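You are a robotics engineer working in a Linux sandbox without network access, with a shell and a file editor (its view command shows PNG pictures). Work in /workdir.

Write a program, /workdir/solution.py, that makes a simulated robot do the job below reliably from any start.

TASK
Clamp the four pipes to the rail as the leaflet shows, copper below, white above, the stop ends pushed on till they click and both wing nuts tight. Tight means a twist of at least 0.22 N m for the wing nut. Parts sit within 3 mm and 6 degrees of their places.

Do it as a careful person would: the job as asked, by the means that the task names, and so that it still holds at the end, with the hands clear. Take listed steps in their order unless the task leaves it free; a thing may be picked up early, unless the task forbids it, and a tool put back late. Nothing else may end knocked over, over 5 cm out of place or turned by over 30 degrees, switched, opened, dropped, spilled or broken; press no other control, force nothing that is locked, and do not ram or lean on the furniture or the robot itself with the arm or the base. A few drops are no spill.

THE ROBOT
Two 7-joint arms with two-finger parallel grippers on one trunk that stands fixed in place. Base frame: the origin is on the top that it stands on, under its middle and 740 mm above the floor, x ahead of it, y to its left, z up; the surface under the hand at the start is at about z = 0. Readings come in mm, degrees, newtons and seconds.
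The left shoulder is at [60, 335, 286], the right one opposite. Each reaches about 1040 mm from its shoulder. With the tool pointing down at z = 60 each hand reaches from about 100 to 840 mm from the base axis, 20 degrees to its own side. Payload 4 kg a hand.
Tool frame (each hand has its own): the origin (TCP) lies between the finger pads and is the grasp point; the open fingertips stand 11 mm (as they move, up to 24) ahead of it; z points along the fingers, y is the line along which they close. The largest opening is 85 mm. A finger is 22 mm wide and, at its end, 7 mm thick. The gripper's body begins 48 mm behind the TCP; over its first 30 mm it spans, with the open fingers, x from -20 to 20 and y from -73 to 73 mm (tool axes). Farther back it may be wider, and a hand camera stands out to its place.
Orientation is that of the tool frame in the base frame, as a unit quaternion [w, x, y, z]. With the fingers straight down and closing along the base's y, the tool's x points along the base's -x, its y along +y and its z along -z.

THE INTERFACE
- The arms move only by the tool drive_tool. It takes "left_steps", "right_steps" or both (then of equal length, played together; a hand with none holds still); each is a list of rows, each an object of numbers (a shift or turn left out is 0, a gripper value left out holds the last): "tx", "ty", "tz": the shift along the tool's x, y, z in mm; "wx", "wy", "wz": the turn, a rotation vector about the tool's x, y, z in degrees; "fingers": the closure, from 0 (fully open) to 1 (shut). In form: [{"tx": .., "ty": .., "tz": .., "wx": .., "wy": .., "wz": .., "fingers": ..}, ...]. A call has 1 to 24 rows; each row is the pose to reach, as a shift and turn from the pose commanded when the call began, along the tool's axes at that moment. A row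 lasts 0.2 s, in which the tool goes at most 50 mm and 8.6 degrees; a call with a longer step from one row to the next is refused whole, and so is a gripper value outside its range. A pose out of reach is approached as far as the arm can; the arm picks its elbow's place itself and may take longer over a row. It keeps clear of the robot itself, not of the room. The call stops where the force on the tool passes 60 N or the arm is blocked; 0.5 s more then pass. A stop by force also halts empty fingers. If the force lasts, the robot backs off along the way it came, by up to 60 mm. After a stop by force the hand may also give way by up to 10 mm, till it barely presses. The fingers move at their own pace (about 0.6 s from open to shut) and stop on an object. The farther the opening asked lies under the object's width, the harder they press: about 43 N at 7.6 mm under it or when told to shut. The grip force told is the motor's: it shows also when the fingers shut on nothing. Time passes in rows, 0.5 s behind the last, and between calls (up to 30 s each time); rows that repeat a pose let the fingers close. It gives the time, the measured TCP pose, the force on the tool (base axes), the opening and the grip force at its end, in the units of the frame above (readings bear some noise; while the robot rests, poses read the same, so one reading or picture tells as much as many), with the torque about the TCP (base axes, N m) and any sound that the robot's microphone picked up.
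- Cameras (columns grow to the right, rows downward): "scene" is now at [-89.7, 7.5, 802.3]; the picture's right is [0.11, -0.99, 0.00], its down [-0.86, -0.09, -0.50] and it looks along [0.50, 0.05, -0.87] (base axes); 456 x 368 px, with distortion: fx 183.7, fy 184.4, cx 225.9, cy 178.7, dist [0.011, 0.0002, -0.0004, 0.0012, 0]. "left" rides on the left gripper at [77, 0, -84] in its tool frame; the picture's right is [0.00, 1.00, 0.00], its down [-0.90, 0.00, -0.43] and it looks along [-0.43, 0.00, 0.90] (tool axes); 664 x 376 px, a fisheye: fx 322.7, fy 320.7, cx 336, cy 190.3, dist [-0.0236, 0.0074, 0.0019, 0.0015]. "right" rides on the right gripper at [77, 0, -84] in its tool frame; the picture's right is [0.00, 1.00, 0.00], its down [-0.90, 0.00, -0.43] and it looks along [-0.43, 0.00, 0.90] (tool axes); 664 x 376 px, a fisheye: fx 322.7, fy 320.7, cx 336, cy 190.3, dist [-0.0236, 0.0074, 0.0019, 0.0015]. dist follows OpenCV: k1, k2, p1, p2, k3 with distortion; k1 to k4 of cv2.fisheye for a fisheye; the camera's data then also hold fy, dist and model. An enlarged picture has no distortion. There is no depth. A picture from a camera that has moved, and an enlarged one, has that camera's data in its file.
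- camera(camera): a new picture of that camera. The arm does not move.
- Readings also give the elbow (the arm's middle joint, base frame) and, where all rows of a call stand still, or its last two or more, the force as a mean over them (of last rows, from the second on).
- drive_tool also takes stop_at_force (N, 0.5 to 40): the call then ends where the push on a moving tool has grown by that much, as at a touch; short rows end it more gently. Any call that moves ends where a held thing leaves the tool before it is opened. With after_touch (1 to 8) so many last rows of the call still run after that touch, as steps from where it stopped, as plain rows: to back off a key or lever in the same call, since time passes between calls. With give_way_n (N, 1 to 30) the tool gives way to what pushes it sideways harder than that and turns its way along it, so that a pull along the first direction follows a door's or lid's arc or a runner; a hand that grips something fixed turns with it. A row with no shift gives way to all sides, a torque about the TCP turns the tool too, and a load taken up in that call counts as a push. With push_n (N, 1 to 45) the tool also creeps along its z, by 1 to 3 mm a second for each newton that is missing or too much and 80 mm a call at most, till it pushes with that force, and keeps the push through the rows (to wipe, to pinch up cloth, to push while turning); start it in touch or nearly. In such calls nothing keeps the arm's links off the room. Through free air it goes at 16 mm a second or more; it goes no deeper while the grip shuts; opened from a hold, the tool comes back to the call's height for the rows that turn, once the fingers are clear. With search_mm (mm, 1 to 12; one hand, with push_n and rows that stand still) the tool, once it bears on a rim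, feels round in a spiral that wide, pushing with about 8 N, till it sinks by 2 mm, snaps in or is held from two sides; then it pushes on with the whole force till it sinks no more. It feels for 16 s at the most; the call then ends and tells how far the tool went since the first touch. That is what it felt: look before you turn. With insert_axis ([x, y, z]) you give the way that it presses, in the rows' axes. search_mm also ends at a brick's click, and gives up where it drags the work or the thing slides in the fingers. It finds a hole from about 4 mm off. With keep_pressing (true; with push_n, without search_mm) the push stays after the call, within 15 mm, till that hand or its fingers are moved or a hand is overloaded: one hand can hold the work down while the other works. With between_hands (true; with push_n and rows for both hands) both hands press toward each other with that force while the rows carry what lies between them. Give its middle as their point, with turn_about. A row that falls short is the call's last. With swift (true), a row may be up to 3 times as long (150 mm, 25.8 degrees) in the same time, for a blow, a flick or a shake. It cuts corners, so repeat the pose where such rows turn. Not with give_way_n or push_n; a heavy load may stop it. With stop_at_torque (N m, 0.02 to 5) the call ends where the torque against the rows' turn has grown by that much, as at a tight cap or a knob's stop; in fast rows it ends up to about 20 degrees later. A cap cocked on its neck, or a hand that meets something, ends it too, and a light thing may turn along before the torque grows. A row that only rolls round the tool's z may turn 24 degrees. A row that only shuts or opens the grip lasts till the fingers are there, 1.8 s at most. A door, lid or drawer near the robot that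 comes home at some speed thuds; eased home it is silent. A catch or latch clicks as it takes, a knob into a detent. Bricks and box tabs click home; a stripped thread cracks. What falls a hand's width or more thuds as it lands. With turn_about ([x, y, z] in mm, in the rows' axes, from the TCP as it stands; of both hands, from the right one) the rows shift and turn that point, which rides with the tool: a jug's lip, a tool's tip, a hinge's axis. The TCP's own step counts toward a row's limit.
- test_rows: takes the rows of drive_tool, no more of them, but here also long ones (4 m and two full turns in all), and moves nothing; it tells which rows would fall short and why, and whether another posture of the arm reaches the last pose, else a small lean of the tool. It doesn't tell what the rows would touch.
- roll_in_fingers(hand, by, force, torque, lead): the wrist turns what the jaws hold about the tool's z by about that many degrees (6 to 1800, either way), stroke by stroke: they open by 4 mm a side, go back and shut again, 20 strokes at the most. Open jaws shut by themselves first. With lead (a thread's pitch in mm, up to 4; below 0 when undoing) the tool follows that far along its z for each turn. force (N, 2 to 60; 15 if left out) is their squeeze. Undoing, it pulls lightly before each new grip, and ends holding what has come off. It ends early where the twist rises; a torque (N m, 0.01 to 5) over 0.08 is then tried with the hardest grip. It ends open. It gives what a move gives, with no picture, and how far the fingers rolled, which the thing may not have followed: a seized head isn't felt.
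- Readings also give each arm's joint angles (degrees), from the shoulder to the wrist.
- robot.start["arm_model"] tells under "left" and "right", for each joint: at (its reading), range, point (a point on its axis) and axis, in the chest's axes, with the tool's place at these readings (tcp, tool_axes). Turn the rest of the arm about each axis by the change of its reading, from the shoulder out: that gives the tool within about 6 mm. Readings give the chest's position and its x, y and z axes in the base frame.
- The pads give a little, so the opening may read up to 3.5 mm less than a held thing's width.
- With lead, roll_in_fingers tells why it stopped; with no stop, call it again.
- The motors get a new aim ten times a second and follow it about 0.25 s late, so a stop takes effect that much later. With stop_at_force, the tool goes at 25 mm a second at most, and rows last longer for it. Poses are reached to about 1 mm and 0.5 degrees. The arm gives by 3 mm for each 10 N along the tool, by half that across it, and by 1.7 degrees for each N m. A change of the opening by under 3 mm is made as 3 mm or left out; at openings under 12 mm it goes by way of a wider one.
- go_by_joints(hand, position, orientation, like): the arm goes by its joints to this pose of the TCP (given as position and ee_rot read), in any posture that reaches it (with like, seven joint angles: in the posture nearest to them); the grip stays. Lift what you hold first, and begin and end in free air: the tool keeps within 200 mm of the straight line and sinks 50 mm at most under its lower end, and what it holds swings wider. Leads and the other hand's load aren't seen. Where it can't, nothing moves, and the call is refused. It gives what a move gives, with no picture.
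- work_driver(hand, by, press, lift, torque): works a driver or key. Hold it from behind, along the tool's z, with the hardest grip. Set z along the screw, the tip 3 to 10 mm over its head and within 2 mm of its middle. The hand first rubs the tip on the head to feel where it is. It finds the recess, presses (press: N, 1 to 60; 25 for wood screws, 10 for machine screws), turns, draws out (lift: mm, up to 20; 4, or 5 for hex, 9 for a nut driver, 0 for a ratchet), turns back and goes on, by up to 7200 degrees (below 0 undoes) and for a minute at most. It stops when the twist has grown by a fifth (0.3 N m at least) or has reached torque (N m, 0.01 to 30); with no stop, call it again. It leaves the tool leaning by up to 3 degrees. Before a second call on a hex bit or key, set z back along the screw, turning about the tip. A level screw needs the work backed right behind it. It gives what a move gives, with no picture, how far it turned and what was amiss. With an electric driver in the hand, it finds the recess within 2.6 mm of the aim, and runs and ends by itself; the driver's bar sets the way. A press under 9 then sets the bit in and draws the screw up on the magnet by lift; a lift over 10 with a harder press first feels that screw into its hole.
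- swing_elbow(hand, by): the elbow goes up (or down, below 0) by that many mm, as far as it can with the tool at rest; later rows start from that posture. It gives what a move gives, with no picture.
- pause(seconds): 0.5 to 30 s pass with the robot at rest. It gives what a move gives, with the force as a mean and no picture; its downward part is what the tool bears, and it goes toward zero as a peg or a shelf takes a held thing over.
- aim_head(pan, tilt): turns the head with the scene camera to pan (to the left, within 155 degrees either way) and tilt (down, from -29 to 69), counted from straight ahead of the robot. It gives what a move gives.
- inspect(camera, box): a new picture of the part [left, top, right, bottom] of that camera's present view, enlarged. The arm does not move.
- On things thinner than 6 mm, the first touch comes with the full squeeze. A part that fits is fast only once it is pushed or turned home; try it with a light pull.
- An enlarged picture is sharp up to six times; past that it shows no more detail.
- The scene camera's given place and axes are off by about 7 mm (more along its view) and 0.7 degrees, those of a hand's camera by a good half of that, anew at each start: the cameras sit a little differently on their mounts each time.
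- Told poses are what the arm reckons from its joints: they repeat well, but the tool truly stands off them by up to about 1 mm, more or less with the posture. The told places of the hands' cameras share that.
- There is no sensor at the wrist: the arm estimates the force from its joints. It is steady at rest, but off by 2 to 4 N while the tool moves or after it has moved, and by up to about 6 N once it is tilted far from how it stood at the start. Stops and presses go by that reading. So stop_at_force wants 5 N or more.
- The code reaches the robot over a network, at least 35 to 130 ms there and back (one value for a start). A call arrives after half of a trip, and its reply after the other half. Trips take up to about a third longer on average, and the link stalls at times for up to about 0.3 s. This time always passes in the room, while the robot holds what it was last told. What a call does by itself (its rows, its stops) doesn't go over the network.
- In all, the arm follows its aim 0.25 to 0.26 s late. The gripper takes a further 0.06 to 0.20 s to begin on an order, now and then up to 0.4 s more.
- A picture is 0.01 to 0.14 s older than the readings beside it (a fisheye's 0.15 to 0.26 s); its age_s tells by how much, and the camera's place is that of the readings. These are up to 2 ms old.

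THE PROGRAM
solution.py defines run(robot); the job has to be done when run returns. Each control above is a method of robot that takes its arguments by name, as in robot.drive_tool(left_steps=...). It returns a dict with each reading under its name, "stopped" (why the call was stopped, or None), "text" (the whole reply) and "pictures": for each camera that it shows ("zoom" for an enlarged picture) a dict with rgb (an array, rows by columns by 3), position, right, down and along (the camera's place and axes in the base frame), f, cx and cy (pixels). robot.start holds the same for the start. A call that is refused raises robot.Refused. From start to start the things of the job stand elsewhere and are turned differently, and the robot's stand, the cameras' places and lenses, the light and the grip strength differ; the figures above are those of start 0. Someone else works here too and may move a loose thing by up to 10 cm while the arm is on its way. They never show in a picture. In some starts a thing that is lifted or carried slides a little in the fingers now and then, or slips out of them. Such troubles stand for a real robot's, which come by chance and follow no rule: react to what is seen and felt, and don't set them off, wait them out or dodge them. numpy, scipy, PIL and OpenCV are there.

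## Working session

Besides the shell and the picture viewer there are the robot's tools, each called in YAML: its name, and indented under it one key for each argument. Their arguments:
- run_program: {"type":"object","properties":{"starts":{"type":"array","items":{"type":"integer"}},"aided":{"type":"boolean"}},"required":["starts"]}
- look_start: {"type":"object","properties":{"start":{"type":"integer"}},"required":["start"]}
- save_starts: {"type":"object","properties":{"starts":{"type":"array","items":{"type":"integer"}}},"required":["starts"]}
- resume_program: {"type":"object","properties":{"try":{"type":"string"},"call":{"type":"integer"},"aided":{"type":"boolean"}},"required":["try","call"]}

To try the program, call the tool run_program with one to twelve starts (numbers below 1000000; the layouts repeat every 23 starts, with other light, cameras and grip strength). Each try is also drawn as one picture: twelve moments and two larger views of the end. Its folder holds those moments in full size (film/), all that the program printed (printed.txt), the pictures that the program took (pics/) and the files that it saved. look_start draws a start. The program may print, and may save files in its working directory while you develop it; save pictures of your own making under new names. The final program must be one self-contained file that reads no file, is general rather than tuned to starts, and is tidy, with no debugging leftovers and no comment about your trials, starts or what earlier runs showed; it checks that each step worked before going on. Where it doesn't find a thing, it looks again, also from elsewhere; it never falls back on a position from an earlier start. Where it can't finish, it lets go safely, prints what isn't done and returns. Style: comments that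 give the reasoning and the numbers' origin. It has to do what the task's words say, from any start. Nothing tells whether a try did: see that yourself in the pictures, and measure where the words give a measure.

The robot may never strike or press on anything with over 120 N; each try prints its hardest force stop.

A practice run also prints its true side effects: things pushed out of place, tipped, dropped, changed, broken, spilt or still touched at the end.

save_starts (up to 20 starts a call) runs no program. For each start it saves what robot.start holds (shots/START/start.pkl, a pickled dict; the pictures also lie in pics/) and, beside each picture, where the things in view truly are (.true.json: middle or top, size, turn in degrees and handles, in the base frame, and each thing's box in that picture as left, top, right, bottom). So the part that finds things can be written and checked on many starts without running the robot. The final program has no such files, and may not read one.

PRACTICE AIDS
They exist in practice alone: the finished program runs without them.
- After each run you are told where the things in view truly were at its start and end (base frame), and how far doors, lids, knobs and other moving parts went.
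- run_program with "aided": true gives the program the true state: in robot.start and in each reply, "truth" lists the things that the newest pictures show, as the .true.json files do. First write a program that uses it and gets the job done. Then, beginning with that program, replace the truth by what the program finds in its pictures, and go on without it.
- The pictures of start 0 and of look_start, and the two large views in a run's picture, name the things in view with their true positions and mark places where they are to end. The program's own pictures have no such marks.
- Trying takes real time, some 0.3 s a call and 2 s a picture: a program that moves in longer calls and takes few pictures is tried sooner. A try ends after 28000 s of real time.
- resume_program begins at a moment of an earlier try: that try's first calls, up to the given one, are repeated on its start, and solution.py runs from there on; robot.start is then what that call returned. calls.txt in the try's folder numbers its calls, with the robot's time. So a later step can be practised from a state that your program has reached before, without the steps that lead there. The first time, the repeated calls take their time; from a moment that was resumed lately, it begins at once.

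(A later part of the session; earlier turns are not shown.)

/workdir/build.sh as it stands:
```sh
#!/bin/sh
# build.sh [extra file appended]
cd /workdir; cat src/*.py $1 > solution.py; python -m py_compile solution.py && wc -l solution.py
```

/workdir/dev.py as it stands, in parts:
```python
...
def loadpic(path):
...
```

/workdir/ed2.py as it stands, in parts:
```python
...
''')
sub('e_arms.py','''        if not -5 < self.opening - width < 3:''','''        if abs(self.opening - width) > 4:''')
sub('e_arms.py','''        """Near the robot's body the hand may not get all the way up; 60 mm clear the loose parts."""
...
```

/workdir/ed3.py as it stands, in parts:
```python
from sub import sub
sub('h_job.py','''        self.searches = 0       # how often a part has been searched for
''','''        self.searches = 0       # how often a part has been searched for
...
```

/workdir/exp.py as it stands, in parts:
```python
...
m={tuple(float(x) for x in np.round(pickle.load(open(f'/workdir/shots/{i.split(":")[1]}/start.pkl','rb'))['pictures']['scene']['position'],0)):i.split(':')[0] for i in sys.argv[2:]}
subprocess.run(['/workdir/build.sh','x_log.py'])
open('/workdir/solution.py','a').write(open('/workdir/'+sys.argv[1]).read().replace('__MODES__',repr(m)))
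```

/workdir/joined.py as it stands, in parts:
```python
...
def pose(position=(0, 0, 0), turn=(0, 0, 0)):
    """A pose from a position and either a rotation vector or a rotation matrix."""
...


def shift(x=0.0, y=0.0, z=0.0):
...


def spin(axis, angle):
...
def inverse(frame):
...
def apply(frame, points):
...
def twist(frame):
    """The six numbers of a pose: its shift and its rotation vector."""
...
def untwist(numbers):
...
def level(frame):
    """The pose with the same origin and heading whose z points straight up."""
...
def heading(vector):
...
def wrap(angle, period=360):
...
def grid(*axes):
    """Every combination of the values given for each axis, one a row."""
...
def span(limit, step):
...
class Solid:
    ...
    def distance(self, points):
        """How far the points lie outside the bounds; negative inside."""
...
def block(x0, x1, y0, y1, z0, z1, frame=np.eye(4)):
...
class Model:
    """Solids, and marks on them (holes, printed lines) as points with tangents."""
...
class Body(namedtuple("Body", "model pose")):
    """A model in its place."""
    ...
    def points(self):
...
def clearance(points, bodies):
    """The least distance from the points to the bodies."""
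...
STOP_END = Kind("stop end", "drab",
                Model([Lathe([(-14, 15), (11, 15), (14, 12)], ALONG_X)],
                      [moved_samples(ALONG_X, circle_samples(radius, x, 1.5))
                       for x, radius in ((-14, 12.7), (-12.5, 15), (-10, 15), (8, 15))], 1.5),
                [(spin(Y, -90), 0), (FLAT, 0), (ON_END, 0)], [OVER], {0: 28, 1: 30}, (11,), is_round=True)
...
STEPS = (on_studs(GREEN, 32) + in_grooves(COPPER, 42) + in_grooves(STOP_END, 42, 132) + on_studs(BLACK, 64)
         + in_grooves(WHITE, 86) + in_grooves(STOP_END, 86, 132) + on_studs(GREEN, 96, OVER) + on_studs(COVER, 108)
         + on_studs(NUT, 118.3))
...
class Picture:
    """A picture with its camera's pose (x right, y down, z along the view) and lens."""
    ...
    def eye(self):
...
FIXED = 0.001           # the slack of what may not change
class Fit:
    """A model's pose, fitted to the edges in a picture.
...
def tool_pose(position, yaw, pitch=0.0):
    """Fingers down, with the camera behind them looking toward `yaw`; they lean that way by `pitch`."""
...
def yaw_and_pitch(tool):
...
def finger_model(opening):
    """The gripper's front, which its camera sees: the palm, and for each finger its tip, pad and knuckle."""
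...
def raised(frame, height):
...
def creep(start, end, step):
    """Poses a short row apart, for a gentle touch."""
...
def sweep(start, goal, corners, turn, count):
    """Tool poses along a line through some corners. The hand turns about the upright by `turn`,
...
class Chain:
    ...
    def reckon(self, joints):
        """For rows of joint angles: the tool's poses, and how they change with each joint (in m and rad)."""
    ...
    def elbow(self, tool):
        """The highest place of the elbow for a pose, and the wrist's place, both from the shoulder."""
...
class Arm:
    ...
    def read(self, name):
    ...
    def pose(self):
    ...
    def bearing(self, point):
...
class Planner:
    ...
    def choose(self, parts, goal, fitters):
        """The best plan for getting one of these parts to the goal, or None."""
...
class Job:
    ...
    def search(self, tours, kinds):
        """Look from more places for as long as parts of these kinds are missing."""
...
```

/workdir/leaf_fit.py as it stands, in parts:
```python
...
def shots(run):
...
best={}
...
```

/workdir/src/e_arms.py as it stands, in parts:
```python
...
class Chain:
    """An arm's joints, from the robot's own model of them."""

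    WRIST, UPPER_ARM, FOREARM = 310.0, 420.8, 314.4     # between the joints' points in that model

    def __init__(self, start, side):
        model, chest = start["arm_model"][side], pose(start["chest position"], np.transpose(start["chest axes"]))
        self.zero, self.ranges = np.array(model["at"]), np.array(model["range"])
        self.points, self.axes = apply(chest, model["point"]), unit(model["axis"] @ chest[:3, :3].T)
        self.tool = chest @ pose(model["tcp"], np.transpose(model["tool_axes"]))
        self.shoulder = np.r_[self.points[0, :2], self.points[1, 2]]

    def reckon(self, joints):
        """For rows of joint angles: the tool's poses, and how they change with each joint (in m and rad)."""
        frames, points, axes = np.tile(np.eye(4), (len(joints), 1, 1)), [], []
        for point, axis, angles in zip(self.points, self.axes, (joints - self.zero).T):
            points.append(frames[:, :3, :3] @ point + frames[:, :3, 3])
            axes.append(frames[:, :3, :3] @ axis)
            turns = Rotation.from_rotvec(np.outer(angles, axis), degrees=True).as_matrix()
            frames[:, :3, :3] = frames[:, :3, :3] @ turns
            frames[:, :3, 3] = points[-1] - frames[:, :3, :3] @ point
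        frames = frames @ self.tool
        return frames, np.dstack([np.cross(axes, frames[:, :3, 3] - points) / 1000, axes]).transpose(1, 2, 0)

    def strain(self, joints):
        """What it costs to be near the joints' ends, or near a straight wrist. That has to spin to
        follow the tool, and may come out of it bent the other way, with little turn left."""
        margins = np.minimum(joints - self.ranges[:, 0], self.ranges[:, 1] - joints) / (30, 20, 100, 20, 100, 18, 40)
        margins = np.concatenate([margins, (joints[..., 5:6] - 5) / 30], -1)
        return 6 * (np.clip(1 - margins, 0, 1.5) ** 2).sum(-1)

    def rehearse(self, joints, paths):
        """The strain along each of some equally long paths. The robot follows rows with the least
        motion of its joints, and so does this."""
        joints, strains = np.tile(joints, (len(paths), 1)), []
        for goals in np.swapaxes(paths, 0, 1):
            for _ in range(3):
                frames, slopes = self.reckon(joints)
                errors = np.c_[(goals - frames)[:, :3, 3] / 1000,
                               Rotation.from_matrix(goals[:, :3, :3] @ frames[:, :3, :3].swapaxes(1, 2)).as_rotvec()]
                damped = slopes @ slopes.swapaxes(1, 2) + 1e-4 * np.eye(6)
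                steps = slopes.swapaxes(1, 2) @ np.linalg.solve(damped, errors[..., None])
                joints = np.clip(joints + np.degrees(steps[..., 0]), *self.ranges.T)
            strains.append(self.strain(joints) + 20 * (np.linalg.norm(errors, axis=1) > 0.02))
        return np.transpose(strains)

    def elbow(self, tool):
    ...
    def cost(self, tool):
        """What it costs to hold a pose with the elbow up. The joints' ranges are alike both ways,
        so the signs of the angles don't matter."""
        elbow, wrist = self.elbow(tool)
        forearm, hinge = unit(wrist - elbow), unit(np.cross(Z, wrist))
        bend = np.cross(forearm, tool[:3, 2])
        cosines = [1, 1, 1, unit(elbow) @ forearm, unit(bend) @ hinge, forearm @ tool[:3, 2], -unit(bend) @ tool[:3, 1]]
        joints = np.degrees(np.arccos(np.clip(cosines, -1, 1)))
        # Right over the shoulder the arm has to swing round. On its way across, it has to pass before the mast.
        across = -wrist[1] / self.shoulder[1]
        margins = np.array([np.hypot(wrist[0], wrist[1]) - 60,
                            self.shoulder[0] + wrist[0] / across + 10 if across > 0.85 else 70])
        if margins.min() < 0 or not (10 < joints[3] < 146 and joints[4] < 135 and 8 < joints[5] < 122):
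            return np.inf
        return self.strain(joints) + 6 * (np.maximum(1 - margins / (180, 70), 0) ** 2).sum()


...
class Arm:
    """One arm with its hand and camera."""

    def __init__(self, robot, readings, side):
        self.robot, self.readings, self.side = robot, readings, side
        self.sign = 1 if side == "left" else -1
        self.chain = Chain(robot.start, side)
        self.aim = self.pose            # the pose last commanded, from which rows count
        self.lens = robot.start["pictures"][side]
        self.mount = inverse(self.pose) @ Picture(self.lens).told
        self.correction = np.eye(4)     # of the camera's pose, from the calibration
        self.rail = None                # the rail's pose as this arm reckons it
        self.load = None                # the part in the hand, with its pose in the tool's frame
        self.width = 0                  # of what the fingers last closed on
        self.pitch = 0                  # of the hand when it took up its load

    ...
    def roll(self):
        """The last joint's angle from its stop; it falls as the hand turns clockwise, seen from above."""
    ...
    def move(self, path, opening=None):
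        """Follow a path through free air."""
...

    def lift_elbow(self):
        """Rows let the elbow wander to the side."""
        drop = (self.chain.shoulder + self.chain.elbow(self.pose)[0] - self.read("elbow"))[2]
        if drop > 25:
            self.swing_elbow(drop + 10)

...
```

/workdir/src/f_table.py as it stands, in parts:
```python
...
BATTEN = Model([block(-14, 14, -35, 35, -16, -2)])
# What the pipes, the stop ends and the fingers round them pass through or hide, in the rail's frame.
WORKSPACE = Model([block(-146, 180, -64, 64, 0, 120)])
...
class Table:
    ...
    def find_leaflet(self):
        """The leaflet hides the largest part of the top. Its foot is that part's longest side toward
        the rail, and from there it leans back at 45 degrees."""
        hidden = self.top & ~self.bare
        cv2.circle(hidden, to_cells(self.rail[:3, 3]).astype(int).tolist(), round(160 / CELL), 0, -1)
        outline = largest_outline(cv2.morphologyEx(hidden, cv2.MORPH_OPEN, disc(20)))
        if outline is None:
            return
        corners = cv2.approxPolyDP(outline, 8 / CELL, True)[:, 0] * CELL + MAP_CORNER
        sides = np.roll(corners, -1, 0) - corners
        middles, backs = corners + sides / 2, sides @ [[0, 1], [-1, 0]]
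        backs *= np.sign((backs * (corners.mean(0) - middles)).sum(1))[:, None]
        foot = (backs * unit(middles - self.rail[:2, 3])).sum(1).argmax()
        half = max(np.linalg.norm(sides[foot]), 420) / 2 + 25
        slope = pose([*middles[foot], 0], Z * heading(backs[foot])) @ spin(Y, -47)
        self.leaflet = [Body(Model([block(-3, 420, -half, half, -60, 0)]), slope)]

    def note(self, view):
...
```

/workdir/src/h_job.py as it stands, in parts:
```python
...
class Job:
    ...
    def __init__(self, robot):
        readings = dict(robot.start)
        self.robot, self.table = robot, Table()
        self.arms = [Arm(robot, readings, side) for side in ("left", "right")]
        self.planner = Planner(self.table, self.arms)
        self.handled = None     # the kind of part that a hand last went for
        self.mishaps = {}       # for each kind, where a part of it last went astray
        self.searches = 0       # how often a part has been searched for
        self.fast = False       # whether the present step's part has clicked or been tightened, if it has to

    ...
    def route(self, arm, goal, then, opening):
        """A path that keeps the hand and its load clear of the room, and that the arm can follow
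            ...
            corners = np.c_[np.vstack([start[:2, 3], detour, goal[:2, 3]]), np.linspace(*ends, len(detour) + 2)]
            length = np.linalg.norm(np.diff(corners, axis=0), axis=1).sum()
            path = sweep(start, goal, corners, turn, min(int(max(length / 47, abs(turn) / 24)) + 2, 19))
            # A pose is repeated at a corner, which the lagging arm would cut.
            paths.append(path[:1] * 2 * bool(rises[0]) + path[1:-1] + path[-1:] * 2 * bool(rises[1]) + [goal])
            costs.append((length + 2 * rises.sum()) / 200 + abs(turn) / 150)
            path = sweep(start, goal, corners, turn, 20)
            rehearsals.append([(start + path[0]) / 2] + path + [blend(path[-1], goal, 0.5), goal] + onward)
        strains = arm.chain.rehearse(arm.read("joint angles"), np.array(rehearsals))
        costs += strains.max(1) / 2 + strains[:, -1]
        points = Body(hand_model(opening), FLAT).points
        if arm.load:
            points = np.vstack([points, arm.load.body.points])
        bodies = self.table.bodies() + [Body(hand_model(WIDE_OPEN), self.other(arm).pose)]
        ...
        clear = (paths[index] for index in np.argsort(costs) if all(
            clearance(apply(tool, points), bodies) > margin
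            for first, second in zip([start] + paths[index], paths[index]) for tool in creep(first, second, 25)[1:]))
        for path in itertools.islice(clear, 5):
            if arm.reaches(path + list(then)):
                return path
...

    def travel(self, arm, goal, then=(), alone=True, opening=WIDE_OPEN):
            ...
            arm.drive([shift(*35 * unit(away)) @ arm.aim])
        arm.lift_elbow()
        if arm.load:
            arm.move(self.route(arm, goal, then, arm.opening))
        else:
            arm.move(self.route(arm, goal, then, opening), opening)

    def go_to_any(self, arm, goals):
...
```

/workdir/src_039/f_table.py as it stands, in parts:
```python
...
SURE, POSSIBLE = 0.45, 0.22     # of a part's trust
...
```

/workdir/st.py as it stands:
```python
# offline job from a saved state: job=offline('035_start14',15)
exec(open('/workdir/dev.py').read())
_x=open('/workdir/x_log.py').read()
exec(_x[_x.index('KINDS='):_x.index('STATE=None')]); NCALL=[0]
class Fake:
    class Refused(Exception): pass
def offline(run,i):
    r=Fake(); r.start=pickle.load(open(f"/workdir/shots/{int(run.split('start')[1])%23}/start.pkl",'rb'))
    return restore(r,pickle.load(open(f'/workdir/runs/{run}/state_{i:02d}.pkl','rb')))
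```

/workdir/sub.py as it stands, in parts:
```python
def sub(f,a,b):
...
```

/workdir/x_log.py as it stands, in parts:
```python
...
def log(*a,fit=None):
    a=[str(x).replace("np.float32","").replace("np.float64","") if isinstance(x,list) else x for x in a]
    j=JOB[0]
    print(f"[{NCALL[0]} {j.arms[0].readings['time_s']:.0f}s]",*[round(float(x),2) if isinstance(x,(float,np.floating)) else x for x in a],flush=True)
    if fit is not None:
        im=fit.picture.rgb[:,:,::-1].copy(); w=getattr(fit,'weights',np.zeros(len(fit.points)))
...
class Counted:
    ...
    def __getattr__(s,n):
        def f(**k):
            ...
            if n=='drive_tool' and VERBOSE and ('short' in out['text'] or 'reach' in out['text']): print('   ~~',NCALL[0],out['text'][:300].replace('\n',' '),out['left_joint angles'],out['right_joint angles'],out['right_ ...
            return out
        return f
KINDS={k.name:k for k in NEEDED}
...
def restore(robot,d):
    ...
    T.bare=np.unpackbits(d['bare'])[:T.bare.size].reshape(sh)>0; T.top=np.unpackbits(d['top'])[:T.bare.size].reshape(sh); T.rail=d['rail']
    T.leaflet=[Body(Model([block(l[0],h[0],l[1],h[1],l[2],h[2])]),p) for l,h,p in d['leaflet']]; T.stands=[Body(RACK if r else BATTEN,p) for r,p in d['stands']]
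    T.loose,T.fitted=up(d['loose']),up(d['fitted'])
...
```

View /workdir/leaf.png

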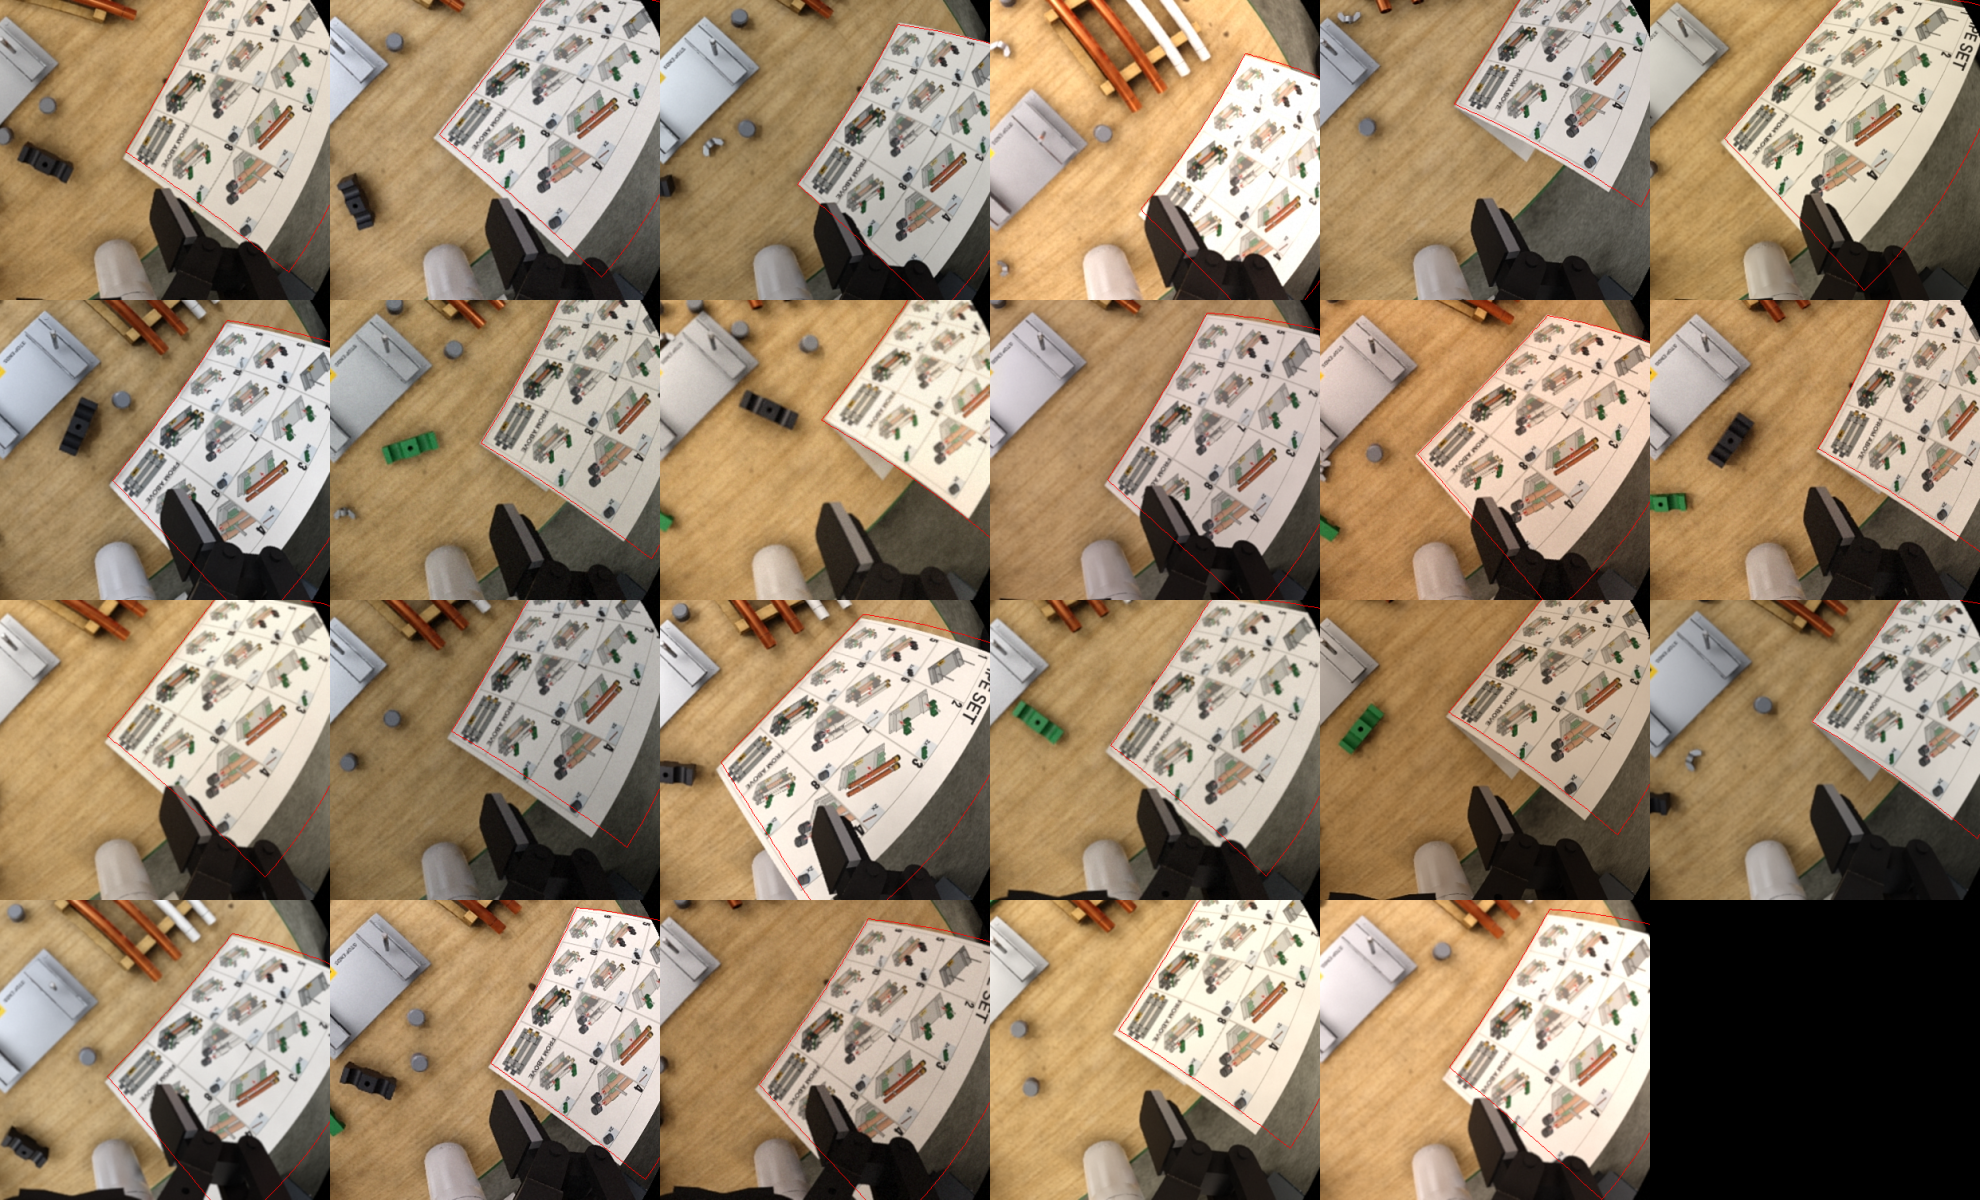

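```bash
cd /workdir && cat > leaf_fit2.py <<'E'
__name__='x'; exec(open('/workdir/leaf_fit.py').read())
res=[]
for lay in (0,1,4,5,7,8,12,14,15,16,21):
    run=best[lay]; j=offline(run,0); b=j.table.leaflet[0]; foot=level(b.pose@spin(Y,47))
    out=[]
    for L in (280,290,300,310,320):
        M=Model([block(0,L,-210,210,-0.5,0)],spacing=8); sup=[]
        for f in [f for f in shots(run) if 'right' in f][1:2]:
            p=Picture(loadpic(f),j.arms[1].correction)
            ft=Fit(p,M,foot@spin(Y,-62),foot,[8,12,2,FIXED,2,2],[Body(finger_model(85),p.told@inverse(j.arms[1].mount))],grid(span(10,2.5),span(20,2.5),[0],[0],span(3,1.5),span(3,1)))
        out.append((round(ft.support,2),L,ft.change.round(1)))
    print(lay,[o[0] for o in out],max(out,key=lambda o:o[0])[1:])
E
python leaf_fit2.py | sed 's/np.float64//g'
cat > arm_sim.py <<'E'
exec(open('/workdir/st.py').read())
j=offline('044_start120',17); arm=j.arms[1]; ch=arm.chain
foot=level(j.table.leaflet[0].pose@spin(Y,47)); board=Body(Model([block(0,300,-215,215,-5,0)]),foot@spin(Y,-62))
print(ch.points.round(),ch.zero)
def pts(q):
    fr=np.eye(4); P=[]
    for p,a,an in zip(ch.points,ch.axes,q-ch.zero):
        P.append(apply(fr,p)); fr=fr@shift(*p)@spin(a,an)@shift(*-p)
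    return np.array(P),fr@ch.tool
def follow(q,path):
    for g in path:
        for _ in range(6):
            fr,sl=ch.reckon(q[None]); e=np.r_[(g-fr[0])[:3,3]/1000,Rotation.from_matrix(g[:3,:3]@fr[0,:3,:3].T).as_rotvec()]
            q=q+np.degrees(sl[0].T@np.linalg.solve(sl[0]@sl[0].T+1e-4*np.eye(6),e))
        yield q
def high(q,tool):
    f=lambda q:np.r_[twist(inverse(tool)@pts(q)[1]),(pts(q)[0][3]-ch.shoulder-ch.elbow(tool)[0])/30]
    return least_squares(f,q).x
def lee(q):
    P,_=pts(q); s=np.linspace(0,1,30)[:,None]; b=board.model.solids[0]
    return P[3].round(),[b.distance(apply(inverse(board.pose),a+s*(c-a))).min().round() for a,c in ((P[1],P[3]),(P[3],P[5]))]
a=tool_pose((607.6,-16.6,135),-106.6,15); g=tool_pose((545,70,25),-60,-60); h=raised(g,110)
q=list(follow(ch.zero,sweep(ch.tool,a,np.array([ch.tool[:3,3],a[:3,3]]),wrap(yaw_and_pitch(a)[0]-yaw_and_pitch(ch.tool)[0]),30)))[-1]
q=high(q,a); print(q,lee(q))
for q in follow(q,sweep(a,h,np.array([a[:3,3],h[:3,3]]),46.6,10)+creep(h,g,25)): print(q.round(),lee(q))
print('highest',lee(high(q,g)))
E
python arm_sim.py | sed 's/np.float64//g'
```

```text
0 [np.float32(0.78), np.float32(0.7), np.float32(0.71), np.float32(0.94), np.float32(0.78)] (310, array([  1.7, -14. ,  -8. ,  -0. ,   3.5,   0.5]))
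1 [np.float32(0.82), np.float32(0.69), np.float32(0.75), np.float32(0.96), np.float32(0.78)] (310, array([ -3.6, -11. ,  -8. ,  -0. ,   2. ,  -0.1]))
4 [np.float32(0.89), np.float32(0.75), np.float32(0.79), np.float32(0.99), np.float32(0.85)] (310, array([ 3. , -2.5, -7.7,  0. ,  1.6, -0.2]))
5 [np.float32(0.77), np.float32(0.63), np.float32(0.79), np.float32(0.94), np.float32(0.71)] (310, array([ -0.6, -10.7,  -6.8,  -0. ,   1.5,  -0. ]))
7 [np.float32(0.88), np.float32(0.81), np.float32(0.83), np.float32(0.96), np.float32(0.86)] (310, array([-0.5, -2.6, -5.6,  0. , -1.3, -0.4]))
8 [np.float32(0.85), np.float32(0.87), np.float32(0.91), np.float32(0.99), np.float32(0.93)] (310, array([ 5.3,  6.4, -6.7,  0. ,  1.7, -0.6]))
12 [np.float32(0.75), np.float32(0.67), np.float32(0.74), np.float32(0.97), np.float32(0.79)] (310, array([  2.3, -12.2,  -1.1,  -0. ,  -2. ,   0.2]))
14 [np.float32(0.78), np.float32(0.76), np.float32(0.82), np.float32(0.92), np.float32(0.86)] (310, array([  1.4, -16. ,  -4.3,  -0. ,   0.4,   0.3]))
15 [np.float32(0.77), np.float32(0.74), np.float32(0.98), np.float32(0.97), np.float32(0.82)] (300, array([ -4.3, -15.4,   7.2,  -0. ,   2.4,  -0.1]))
16 [np.float32(0.85), np.float32(0.73), np.float32(0.75), np.float32(0.98), np.float32(0.8)] (310, array([ 1.3, -9.4, -7. , -0. ,  1.2,  0.1]))
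21 [np.float32(0.79), np.float32(0.67), np.float32(0.72), np.float32(0.97), np.float32(0.76)] (310, array([ -5.8, -12. ,  -0.9,  -0. ,  -2.7,  -0.2]))
[[  60. -330.  158.]
 [  58. -335.  286.]
 [ 133. -376.  478.]
 [ 209. -405.  672.]
 [ 387. -305.  632.]
 [ 479. -257.  610.]
 [ 479. -257.  442.]] [-24.29  23.96 -50.47  86.69  18.68  78.14 152.43]
[35.19 64.07  3.86 32.38  6.19 95.09 40.17] (array([ 373., -116.,  469.]), [(132.0), (341.0)])
[35. 64.  4. 32.  6. 95. 40.] (array([ 373., -116.,  469.]), [(132.0), (341.0)])
[32. 62. -0. 36.  3. 92. 47.] (array([ 379., -140.,  484.]), [(130.0), (338.0)])
[28. 60. -5. 40. -1. 88. 53.] (array([ 386., -164.,  495.]), [(127.0), (334.0)])
[24. 59. -9. 44. -5. 85. 61.] (array([ 394., -190.,  501.]), [(124.0), (327.0)])
[ 19.  59. -14.  47.  -9.  82.  68.] (array([ 402., -215.,  502.]), [(120.0), (319.0)])
[ 15.  60. -19.  50. -12.  79.  77.] (array([ 412., -241.,  498.]), [(114.0), (307.0)])
[ 11.  61. -24.  52. -16.  77.  85.] (array([ 423., -266.,  489.]), [(108.0), (292.0)])
[  7.  64. -28.  55. -19.  75.  94.] (array([ 434., -290.,  475.]), [(100.0), (273.0)])
[  3.  67. -33.  57. -22.  73. 102.] (array([ 445., -313.,  455.]), [(90.0), (251.0)])
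[  0.  71. -38.  58. -24.  72. 111.] (array([ 456., -334.,  430.]), [(80.0), (226.0)])
[  0.  71. -38.  58. -24.  72. 111.] (array([ 456., -334.,  430.]), [(80.0), (226.0)])
[  1.  73. -38.  58. -24.  71. 113.] (array([ 460., -333.,  416.]), [(74.0), (219.0)])
[  1.  75. -37.  58. -24.  70. 114.] (array([ 465., -332.,  401.]), [(69.0), (212.0)])
[  1.  77. -37.  57. -23.  69. 116.] (array([ 469., -330.,  386.]), [(63.0), (205.0)])
[  1.  79. -37.  57. -23.  68. 117.] (array([ 472., -328.,  371.]), [(57.0), (200.0)])
[  1.  81. -36.  55. -23.  68. 118.] (array([ 475., -326.,  354.]), [(52.0), (194.0)])
highest (array([ 454., -224.,  390.]), [(85.0), (270.0)])
```

```bash
cd /workdir && cat > lee_ev.py <<'E'
exec(open('/workdir/st.py').read())
import re
rows=[]
for d in sorted(glob.glob('runs/03[4-9]_*')+glob.glob('runs/04*')):
    if not os.path.exists(d+'/state_00.pkl'): continue
    try: j=offline(d[5:],0)
    except Exception as e: continue
    if not j.table.leaflet: continue
    foot=level(j.table.leaflet[0].pose@spin(Y,47)); board=Body(Model([block(0,305,-225,225,-160,0)]),foot@spin(Y,-61)); b=board.model.solids[0]; s=np.linspace(0,1,30)[:,None]
    def lee(arm,tool):
        e,w=arm.chain.elbow(tool); sh=arm.chain.shoulder
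        return [int(b.distance(apply(inverse(board.pose),sh+a+s*(c-a))).min()) for a,c in ((0*e,e),(e,w),(w,tool[:3,3]-sh))]
    side=None
    for l in open(d+'/printed.txt'):
        m=re.search(r'pick (left|right) ([a-z ]+) [\d.]+ \[(.*?)\] \[(.*?)\]',l); m2=re.search(r'set down [\d.]+ \[(.*?)\] \[(.*?)\]',l)
        if m: side=m[1]; name=m[2]; p=np.array(m[3].split(),float); yp=np.array(m[4].split(),float)
        elif m2 and side: p=np.array(m2[1].split(),float); yp=np.array(m2[2].split(),float); name='down'
        else: continue
        t=tool_pose(p,*yp); rows.append((lee(j.arms[side=='right'],t),d[5:],side,name,p.round(),yp.round()))
    if d.endswith(('120','37','20','118')): print(d,'park',lee(j.arms[1],tool_pose((400,-560,380),j.arms[1].bearing(np.array([400,-560,380]))+180)),'shoulder',b.distance(apply(inverse(board.pose),j.arms[1].chain.shoulder[None])).round())
print(len(rows))
for k in range(3):
    print('link',k)
    for r in sorted(rows,key=lambda r:r[0][k])[:14 if k==0 else 4]: print(' ',*r)
E
python lee_ev.py
```

```text
runs/038_start20 park [101, 423, 114] shoulder [102.]
runs/038_start37 park [93, 423, 115] shoulder [94.]
runs/044_start118 park [173, 449, 187] shoulder [173.]
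runs/044_start120 park [146, 426, 123] shoulder [146.]
1332
link 0
  [57, 154, 231] 044_start120 right white pipe [ 827. -342.   40.] [64. 30.]
  [58, 155, 232] 034_start5 right white pipe [ 826. -343.   40.] [63. 30.]
  [62, 329, 400] 035_start14 right stop end [ 748. -107.   26.] [-238.  -45.]
  [64, 219, 240] 035_start10 right white pipe [ 777. -421.   40.] [-115.  -15.]
  [64, 220, 241] 039_start10 right white pipe [ 777. -420.   40.] [-115.  -15.]
  [64, 220, 242] 039_start10 right white pipe [ 778. -419.   40.] [-115.  -15.]
  [68, 242, 232] 035_start14 right stop end [ 568. -154.   26.] [-69. -45.]
  [68, 243, 234] 038_start37 right stop end [ 570. -156.   26.] [-67. -45.]
  [69, 314, 358] 038_start37 right stop end [584.  45.  26.] [-78. -45.]
  [70, 264, 180] 035_start14 right white pipe [ 711. -376.   38.] [-147.    0.]
  [72, 345, 408] 035_start14 right down [405. 175.  47.] [-30. -45.]
  [72, 262, 179] 038_start37 right white pipe [ 711. -379.   38.] [-147.    0.]
  [74, 342, 397] 038_start37 right stop end [ 748. -111.   26.] [-226.  -45.]
  [75, 289, 193] 035_start14 right white pipe [ 678. -327.   38.] [-147.    0.]
link 1
  [165, 49, 49] 034_start7 right stop end [ 482. -333.   26.] [80. 45.]
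  [128, 84, 84] 044_start116 right stop end [ 495. -237.   25.] [79. 45.]
  [157, 94, 94] 041_start30 right stop end [ 488. -334.   25.] [-256.   45.]
  [196, 103, 92] 039_start8 right down [ 265. -245.   15.] [-240.   45.]
link 2
  [165, 49, 49] 034_start7 right stop end [ 482. -333.   26.] [80. 45.]
  [88, 119, 63] 038_start18 right stop end [ 293. -277.   26.] [-237.   45.]
  [102, 154, 68] 035_start10 right stop end [ 307. -218.   26.] [-228.   45.]
  [463, 244, 74] 039_start10 left stop end [ 288. -207.   25.] [-14.  45.]
```

```bash
cd /workdir && cat > solution.py <<'E'
def run(robot):
    for k in ("right_position","right_ee_rot","right_joint angles","right_elbow","right_wrist_force","right_moment","stopped"):
        print(k, robot.start.get(k))
    r=robot.inspect(camera="scene",box=[200,40,400,240])
E
```

```text
(no output)
```

resume_program:
  try: "044_start120"
  call: 791

```text
start 120: the program ran to its end; ended at 1272 s after 1 calls; force stops 0; side effects: ps nut0 is still touched; pipe set leaflet is still touched; picture: runs/045_start120/film.png
truly, at the start (base frame, mm): green clamp half middle [522.0, 95.0, 10.0], turned -42.0 degrees; black middle clamp middle [356.0, 82.0, 22.0], turned -47.0 degrees; green clamp half middle [162.0, 35.0, 10.0], turned 94.0 degrees; clamp cover plate middle [243.0, 219.0, 16.0], turned 112.0 degrees; green clamp half middle [296.0, 142.0, 10.0], turned 112.0 degrees; black middle clamp middle [372.0, 270.0, 22.0], turned -171.0 degrees; green clamp half middle [62.0, 120.0, 10.0], turned 154.0 degrees; clamp cover plate middle [218.0, 283.0, 16.0], turned 112.0 degrees; copper pipe length middle [675.0, -241.0, 25.0], turned 154.0 degrees; copper pipe length middle [729.0, -268.0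, 25.0], turned 154.0 degrees; white pipe length middle [783.0, -295.0, 25.0], turned 154.0 degrees; white pipe length middle [837.0, -321.0, 25.0], turned 154.0 degrees; wing nut middle [606.0, -24.0, 9.0], turned 163.0 degrees; wing nut middle [335.0, -35.0, 9.0], turned 29.0 degrees; pipe stop end middle [491.0, -12.0, 14.0], turned 73.0 degrees; pipe stop end middle [267.0, -99.0, 14.0], turned 11.0 degrees
truly, at the end (base frame, mm): green clamp half middle [513.0, -173.0, 32.0], turned -45.0 degrees; black middle clamp middle [512.0, -173.0, 64.0], turned -45.0 degrees; green clamp half middle [513.0, -173.0, 96.0], turned 135.0 degrees; clamp cover plate middle [513.0, -173.0, 108.0], turned 135.0 degrees; green clamp half middle [393.0, -53.0, 32.0], turned -45.0 degrees; black middle clamp middle [392.0, -52.0, 64.0], turned 135.0 degrees; green clamp half middle [393.0, -53.0, 96.0], turned 135.0 degrees; clamp cover plate middle [393.0, -53.0, 108.0], turned 135.0 degrees; copper pipe length middle [470.0, -95.0, 42.0], turned 45.0 degrees; copper pipe length middle [434.0, -130.0, 42.0], turned 45.0 degrees; white pipe length middle [471.0, -96.0, 86.0], turned 45.0 degrees; white pipe length middle [436.0, -131.0, 86.0], turned 45.0 degrees; wing nut middle [546.0, 71.0, 89.0], turned -149.0 degrees; wing nut middle [513.0, -173.0, 121.0], turned -116.0 degrees; pipe stop end middle [377.0, -2.0, 86.0], turned -134.0 degrees; pipe stop end middle [377.0, -2.0, 42.0], turned -135.0 degrees
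right_position [552.8, 58.9, 99.6]
right_ee_rot [-0.429, 0.426, 0.753, 0.258]
right_joint angles [-6.4, 81.9, -60.6, 56.7, 1.3, 68.4, 101.8]
right_elbow [472.1, -385.3, 351.0]
right_wrist_force [3.0, 0.3, -1.7]
right_moment [0.3, 0.03, 0.0]
stopped stopped in row 3 (right hand): the arm was blocked (upper arm on something outside); the commanded pose is now the measured one
```

```bash
cd /workdir && python - <<'E'
exec(open('/workdir/st.py').read())
j=offline('044_start120',17); ch=j.arms[1].chain; foot=level(j.table.leaflet[0].pose@spin(Y,47)); s=np.linspace(0,1,200)[:,None]
pts=ch.shoulder+s*(np.array([472.1,-385.3,351])-ch.shoulder)
for name,b,p in (('fitted',block(0,310,-210,210,-5,0),foot@untwist([-.6,-10.7,-6.8,0,0,0])@spin(Y,-60.5)),('padded',block(0,305,-225,225,-160,0),foot@spin(Y,-61)),('new',block(-3,302,-225,225,-160,0),foot@spin(Y,-61))):
    d=b.distance(apply(inverse(p),pts)); print(name,d.min(),s[d.argmin()],apply(inverse(p),pts[d.argmin()]))
t=pose((552.8,58.9,99.6),Rotation.from_quat([0.426,0.753,0.258,-0.429]).as_matrix()); print(ch.shoulder+ch.elbow(t)[0])
E
```

```text
fitted 47.532988233642335 [0.37] [ 351.33 -218.71   21.8 ]
padded 43.5420306582838 [0.37] [ 345.27 -229.41   15.96]
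new 46.33076764145496 [0.37] [ 345.27 -229.41   15.96]
[ 439.71 -235.85  441.05]
```

```bash
cd /workdir && python - <<'E'
from sub import sub
sub('f_table.py','''        the rail, and from there it leans back at 45 degrees."""''','''        the rail, and from there it leans back."""''')
sub('f_table.py','''        half = max(np.linalg.norm(sides[foot]), 420) / 2 + 25
        slope = pose([*middles[foot], 0], Z * heading(backs[foot])) @ spin(Y, -47)
        self.leaflet = [Body(Model([block(-3, 420, -half, half, -60, 0)]), slope)]
''','''        self.leaflet[:] = [Body(LEAFLET, pose([*middles[foot], 0], Z * heading(backs[foot])) @ spin(Y, -61))]
''')
sub('f_table.py','''# What the pipes, the stop ends''','''# The leaflet, an A3 sheet at 61 degrees, with the strut behind it and 15 mm to spare at either side.
LEAFLET = Model([block(-3, 302, -225, 225, -160, 0)])
# What the pipes, the stop ends''')
sub('e_arms.py','''    """An arm's joints, from the robot's own model of them."""

    WRIST, UPPER_ARM, FOREARM = 310.0, 420.8, 314.4     # between the joints' points in that model

    def __init__(self, start, side):
''','''    """An arm's joints, from the robot's own model of them. `hurdles` are the bodies that stand as high as its links."""

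    WRIST, UPPER_ARM, FOREARM = 310.0, 420.8, 314.4     # between the joints' points in that model
    RADIUS = 47.0                                       # of the links

    def __init__(self, start, side, hurdles):
''')
sub('e_arms.py','''        self.shoulder = np.r_[self.points[0, :2], self.points[1, 2]]
''','''        self.shoulder, self.hurdles = np.r_[self.points[0, :2], self.points[1, 2]], hurdles
''')
sub('e_arms.py','''        """For rows of joint angles: the tool's poses, and how they change with each joint (in m and rad)."""''',
'''        """For rows of joint angles: the tool's poses, how they change with each joint (in m and rad),
        and the joints' places."""''')
sub('e_arms.py','''axes]).transpose(1, 2, 0)
''','''axes]).transpose(1, 2, 0), points

    def leeway(self, elbow, wrist):
        """How far the links stay from the hurdles, for places of the elbow and the wrist as seen from the shoulder."""
        shares = np.linspace(0, 1, 15)[:, None, None]
        points = self.shoulder + np.vstack([shares * elbow, elbow + shares * (wrist - elbow)])
        least = np.full(points.shape[1], np.inf)
        for model, place in self.hurdles:
            for solid in model.solids:
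                distances = solid.distance(apply(inverse(place @ solid.frame), points.reshape(-1, 3)))
                least = np.minimum(least, distances.reshape(len(points), -1).min(0))
        return least.reshape(elbow.shape[:-1]) - self.RADIUS
''')
sub('e_arms.py','''    def strain(self, joints):
        """What it costs to be near the joints' ends, or near a straight wrist. That has to spin to
        follow the tool, and may come out of it bent the other way, with little turn left."""
        margins = np.minimum(joints - self.ranges[:, 0], self.ranges[:, 1] - joints) / (30, 20, 100, 20, 100, 18, 40)
        margins = np.concatenate([margins, (joints[..., 5:6] - 5) / 30], -1)
''','''    def strain(self, joints, leeway):
        """What it costs to be near a hurdle, near the joints' ends, or near a straight wrist. That has to
        spin to follow the tool, and may come out of it bent the other way, with little turn left."""
        margins = np.minimum(joints - self.ranges[:, 0], self.ranges[:, 1] - joints) / (30, 20, 100, 20, 100, 18, 40)
        margins = np.concatenate([margins, (joints[..., 5:6] - 5) / 30, leeway[..., None] / 30], -1)
''')
sub('e_arms.py','''        """The strain along each of some equally long paths. The robot follows rows with the least
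        motion of its joints, and so does this."""
        joints, strains = np.tile(joints, (len(paths), 1)), []''','''        """The strain and the leeway along each of some equally long paths. The robot follows rows
        with the least motion of its joints, and so does this."""
        joints, strains, leeways = np.tile(joints, (len(paths), 1)), [], []''')
sub('e_arms.py','frames, slopes = self.reckon(joints)','frames, slopes, points = self.reckon(joints)')
sub('e_arms.py','''            strains.append(self.strain(joints) + 20 * (np.linalg.norm(errors, axis=1) > 0.02))
        return np.transpose(strains)
''','''            leeways.append(self.leeway(points[3] - self.shoulder, points[5] - self.shoulder))
            strains.append(self.strain(joints, leeways[-1]) + 20 * (np.linalg.norm(errors, axis=1) > 0.02))
        return np.transpose(strains), np.transpose(leeways)
''')
sub('e_arms.py','''        return self.strain(joints) + 6 * (np.maximum(1 - margins / (180, 70), 0) ** 2).sum()
''','''        leeway = self.leeway(elbow, wrist)
        if leeway < 5:
            return np.inf
        return self.strain(joints, leeway) + 6 * (np.maximum(1 - margins / (180, 70), 0) ** 2).sum()
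''')
sub('e_arms.py','''    def __init__(self, robot, readings, side):''','''    def __init__(self, robot, readings, side, hurdles):''')
sub('e_arms.py','Chain(robot.start, side)','Chain(robot.start, side, hurdles)')
sub('e_arms.py','''    def lift_elbow(self):
        """Rows let the elbow wander to the side."""
        drop = (self.chain.shoulder + self.chain.elbow(self.pose)[0] - self.read("elbow"))[2]
        if drop > 25:
''','''    def lift_elbow(self, tolerance):
        """Rows let the elbow wander to the side."""
        drop = (self.chain.shoulder + self.chain.elbow(self.pose)[0] - self.read("elbow"))[2]
        if drop > tolerance:
''')
sub('h_job.py','Arm(robot, readings, side)','Arm(robot, readings, side, self.table.leaflet)')
sub('h_job.py','''np.array(rehearsals))
''','''np.array(rehearsals))[0]
''')
sub('h_job.py','''            clearance(apply(tool, points), bodies) > margin
''','''            clearance(apply(tool, points), bodies) > margin and arm.chain.leeway(*arm.chain.elbow(tool)) > 0
''')
sub('h_job.py','''        arm.lift_elbow()
        if arm.load:
            arm.move(self.route(arm, goal, then, arm.opening))
        else:
            arm.move(self.route(arm, goal, then, opening), opening)
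''','''        arm.lift_elbow(25)
        path, opening = self.route(arm, goal, then, arm.opening if arm.load else opening), None if arm.load else opening
        log("  leeway", arm.side, arm.chain.rehearse(arm.read("joint angles"), np.array([path + list(then)]))[1].min())
        if arm.chain.rehearse(arm.read("joint angles"), np.array([path + list(then)]))[1].min() > 35:
            return arm.move(path, opening)
        # The elbow is kept right up where the upper arm has to pass over the leaflet's top.
        for first in range(0, len(path), 3):
            arm.lift_elbow(6)
            arm.move(path[first:first + 3], opening)
        arm.lift_elbow(6)
''')
s=open('x_log.py').read()
s=s.replace("T.leaflet=[Body(Model([block(l[0],h[0],l[1],h[1],l[2],h[2])]),p) for l,h,p in d['leaflet']]","T.leaflet[:]=[Body(LEAFLET,level(p@spin(Y,50))@spin(Y,-61)) for l,h,p in d['leaflet']]")
s=s.replace("    j=JOB[0]\n","    j=JOB[0]\n    if a[0]=='  leeway' and a[2]>35: return\n")
s=s.replace("            return out\n","""            if n!='test_rows' and JOB[0] and 'right_elbow' in out:
                a=JOB[0].arms[1]; t=pose(out['right_position'],Rotation.from_quat(np.roll(out['right_ee_rot'],-1)).as_matrix())
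                lw=a.chain.leeway(np.array(out['right_elbow'])-a.chain.shoulder,apply(t,-310*Z)-a.chain.shoulder)
                if lw<22 and n!='inspect': print('   LW',NCALL[0],n,round(float(lw),1),np.round(out['right_elbow']),(a.chain.shoulder+a.chain.elbow(t)[0]).round())
            return out
""")
open('x_log.py','w').write(s)
E
grep -n "leaflet" src/*.py | cut -c1-150; python final.py
cat > plan_ev.py <<'E'
__name__='x'; exec(open('/workdir/leaf_fit.py').read())
import time
for lay,run in sorted(best.items())[int(sys.argv[1])::2]:
    j=offline(run,0); T=j.table; out=[]; t0=time.time()
    for a in j.arms: a.aim=tool_pose((400,560*a.sign,380),a.bearing(np.array([400,560*a.sign,380]))+180)
    new=list(T.leaflet); old=[Body(Model([block(-3,420,-235,235,-60,0)]),new[0].pose@spin(Y,14))]
    for p in T.loose:
        if p.trust<SURE or (p.pose[1,3]>-60 and p.kind is not STOP_END): continue
        goal=next(g for k,g in STEPS if k is p.kind); fit=[j.pusher] if p.kind is STOP_END else j.arms; r=[]
        for lf,h in ((old,[]),(new,new)):
            T.leaflet=lf
            for a in j.arms: a.chain.hurdles=h
            pl=j.planner.choose([p],goal,fit); r.append(pl)
        c=[x.cost if x else np.inf for x in r]
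        if abs(c[0]-c[1])>0.7 or c[1]==np.inf: out.append(f"{p.kind.name} {p.pose[:2,3].round()} {c[0]:.1f}->{c[1]:.1f} {r[1] and r[1].arm.side} {r[1] and r[1].placement is not None}")
    print(lay,round(time.time()-t0),' | '.join(out),flush=True)
E
(python plan_ev.py 0 > p0.txt 2>&1 & python plan_ev.py 1 > p1.txt 2>&1; wait); cat p0.txt p1.txt
```

```text
src/a_head.py:1:"""Clamp four pipes to the rail, in the ten steps of the leaflet.
src/b_models.py:192:# middle; the leaflet's view from above centres the pipes on it.
src/b_models.py:289:# The leaflet's order, with each part's goal in the rail's frame. The heights are those of the parts
src/f_table.py:10:# The leaflet, an A3 sheet at 61 degrees, with the strut behind it and 15 mm to spare at either side.
src/f_table.py:23:        self.rail, self.leaflet, self.stands = None, [], []
src/f_table.py:32:        return (ROBOT_BODIES + self.leaflet + self.stands + self.assembly()
src/f_table.py:39:                + [(body, "grey") for body in ROBOT_BODIES + self.leaflet])
src/f_table.py:61:    def find_leaflet(self):
src/f_table.py:62:        """The leaflet hides the largest part of the top. Its foot is that part's longest side toward
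src/f_table.py:74:        self.leaflet[:] = [Body(LEAFLET, pose([*middles[foot], 0], Z * heading(backs[foot])) @ spin(Y, -61))]
src/f_table.py:78:        for body in self.leaflet + self.assembly():
src/h_job.py:8:PARK = (400, 560, 380)                          # beside the work and over the leaflet
src/h_job.py:19:        self.arms = [Arm(robot, readings, side, self.table.leaflet) for side in ("left", "right")]
src/h_job.py:82:        # The elbow is kept right up where the upper arm has to pass over the leaflet's top.
src/h_job.py:118:        """Find the rail, calibrate both cameras on it, and then find the leaflet and the parts."""
src/h_job.py:130:        self.table.find_leaflet()
src/h_job.py:135:        self.table.find_leaflet()
LOCAL edges eye
UNDEFINED set() 2277 lines
0 16 
2 36 cover [ 783. -330.] inf->inf None None | white pipe [ 798. -406.] inf->inf None None
4 16 
6 21 
8 35 
10 11 
12 11 
14 10 
16 16 
18 12 
20 13 
22 11 
1 33 cover [ 808. -326.] inf->inf None None | wing nut [ 850. -285.] inf->inf None None
3 14 
5 12 white pipe [ 836. -322.] 4.9->6.4 right True
7 22 stop end [ 488. -319.] 9.1->10.8 left False
9 9 
11 10 
13 8 
15 14 
17 13 
19 17 
21 12 
```

```bash
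cd /workdir && ./build.sh x_log.py
```

```text
2377 solution.py
```

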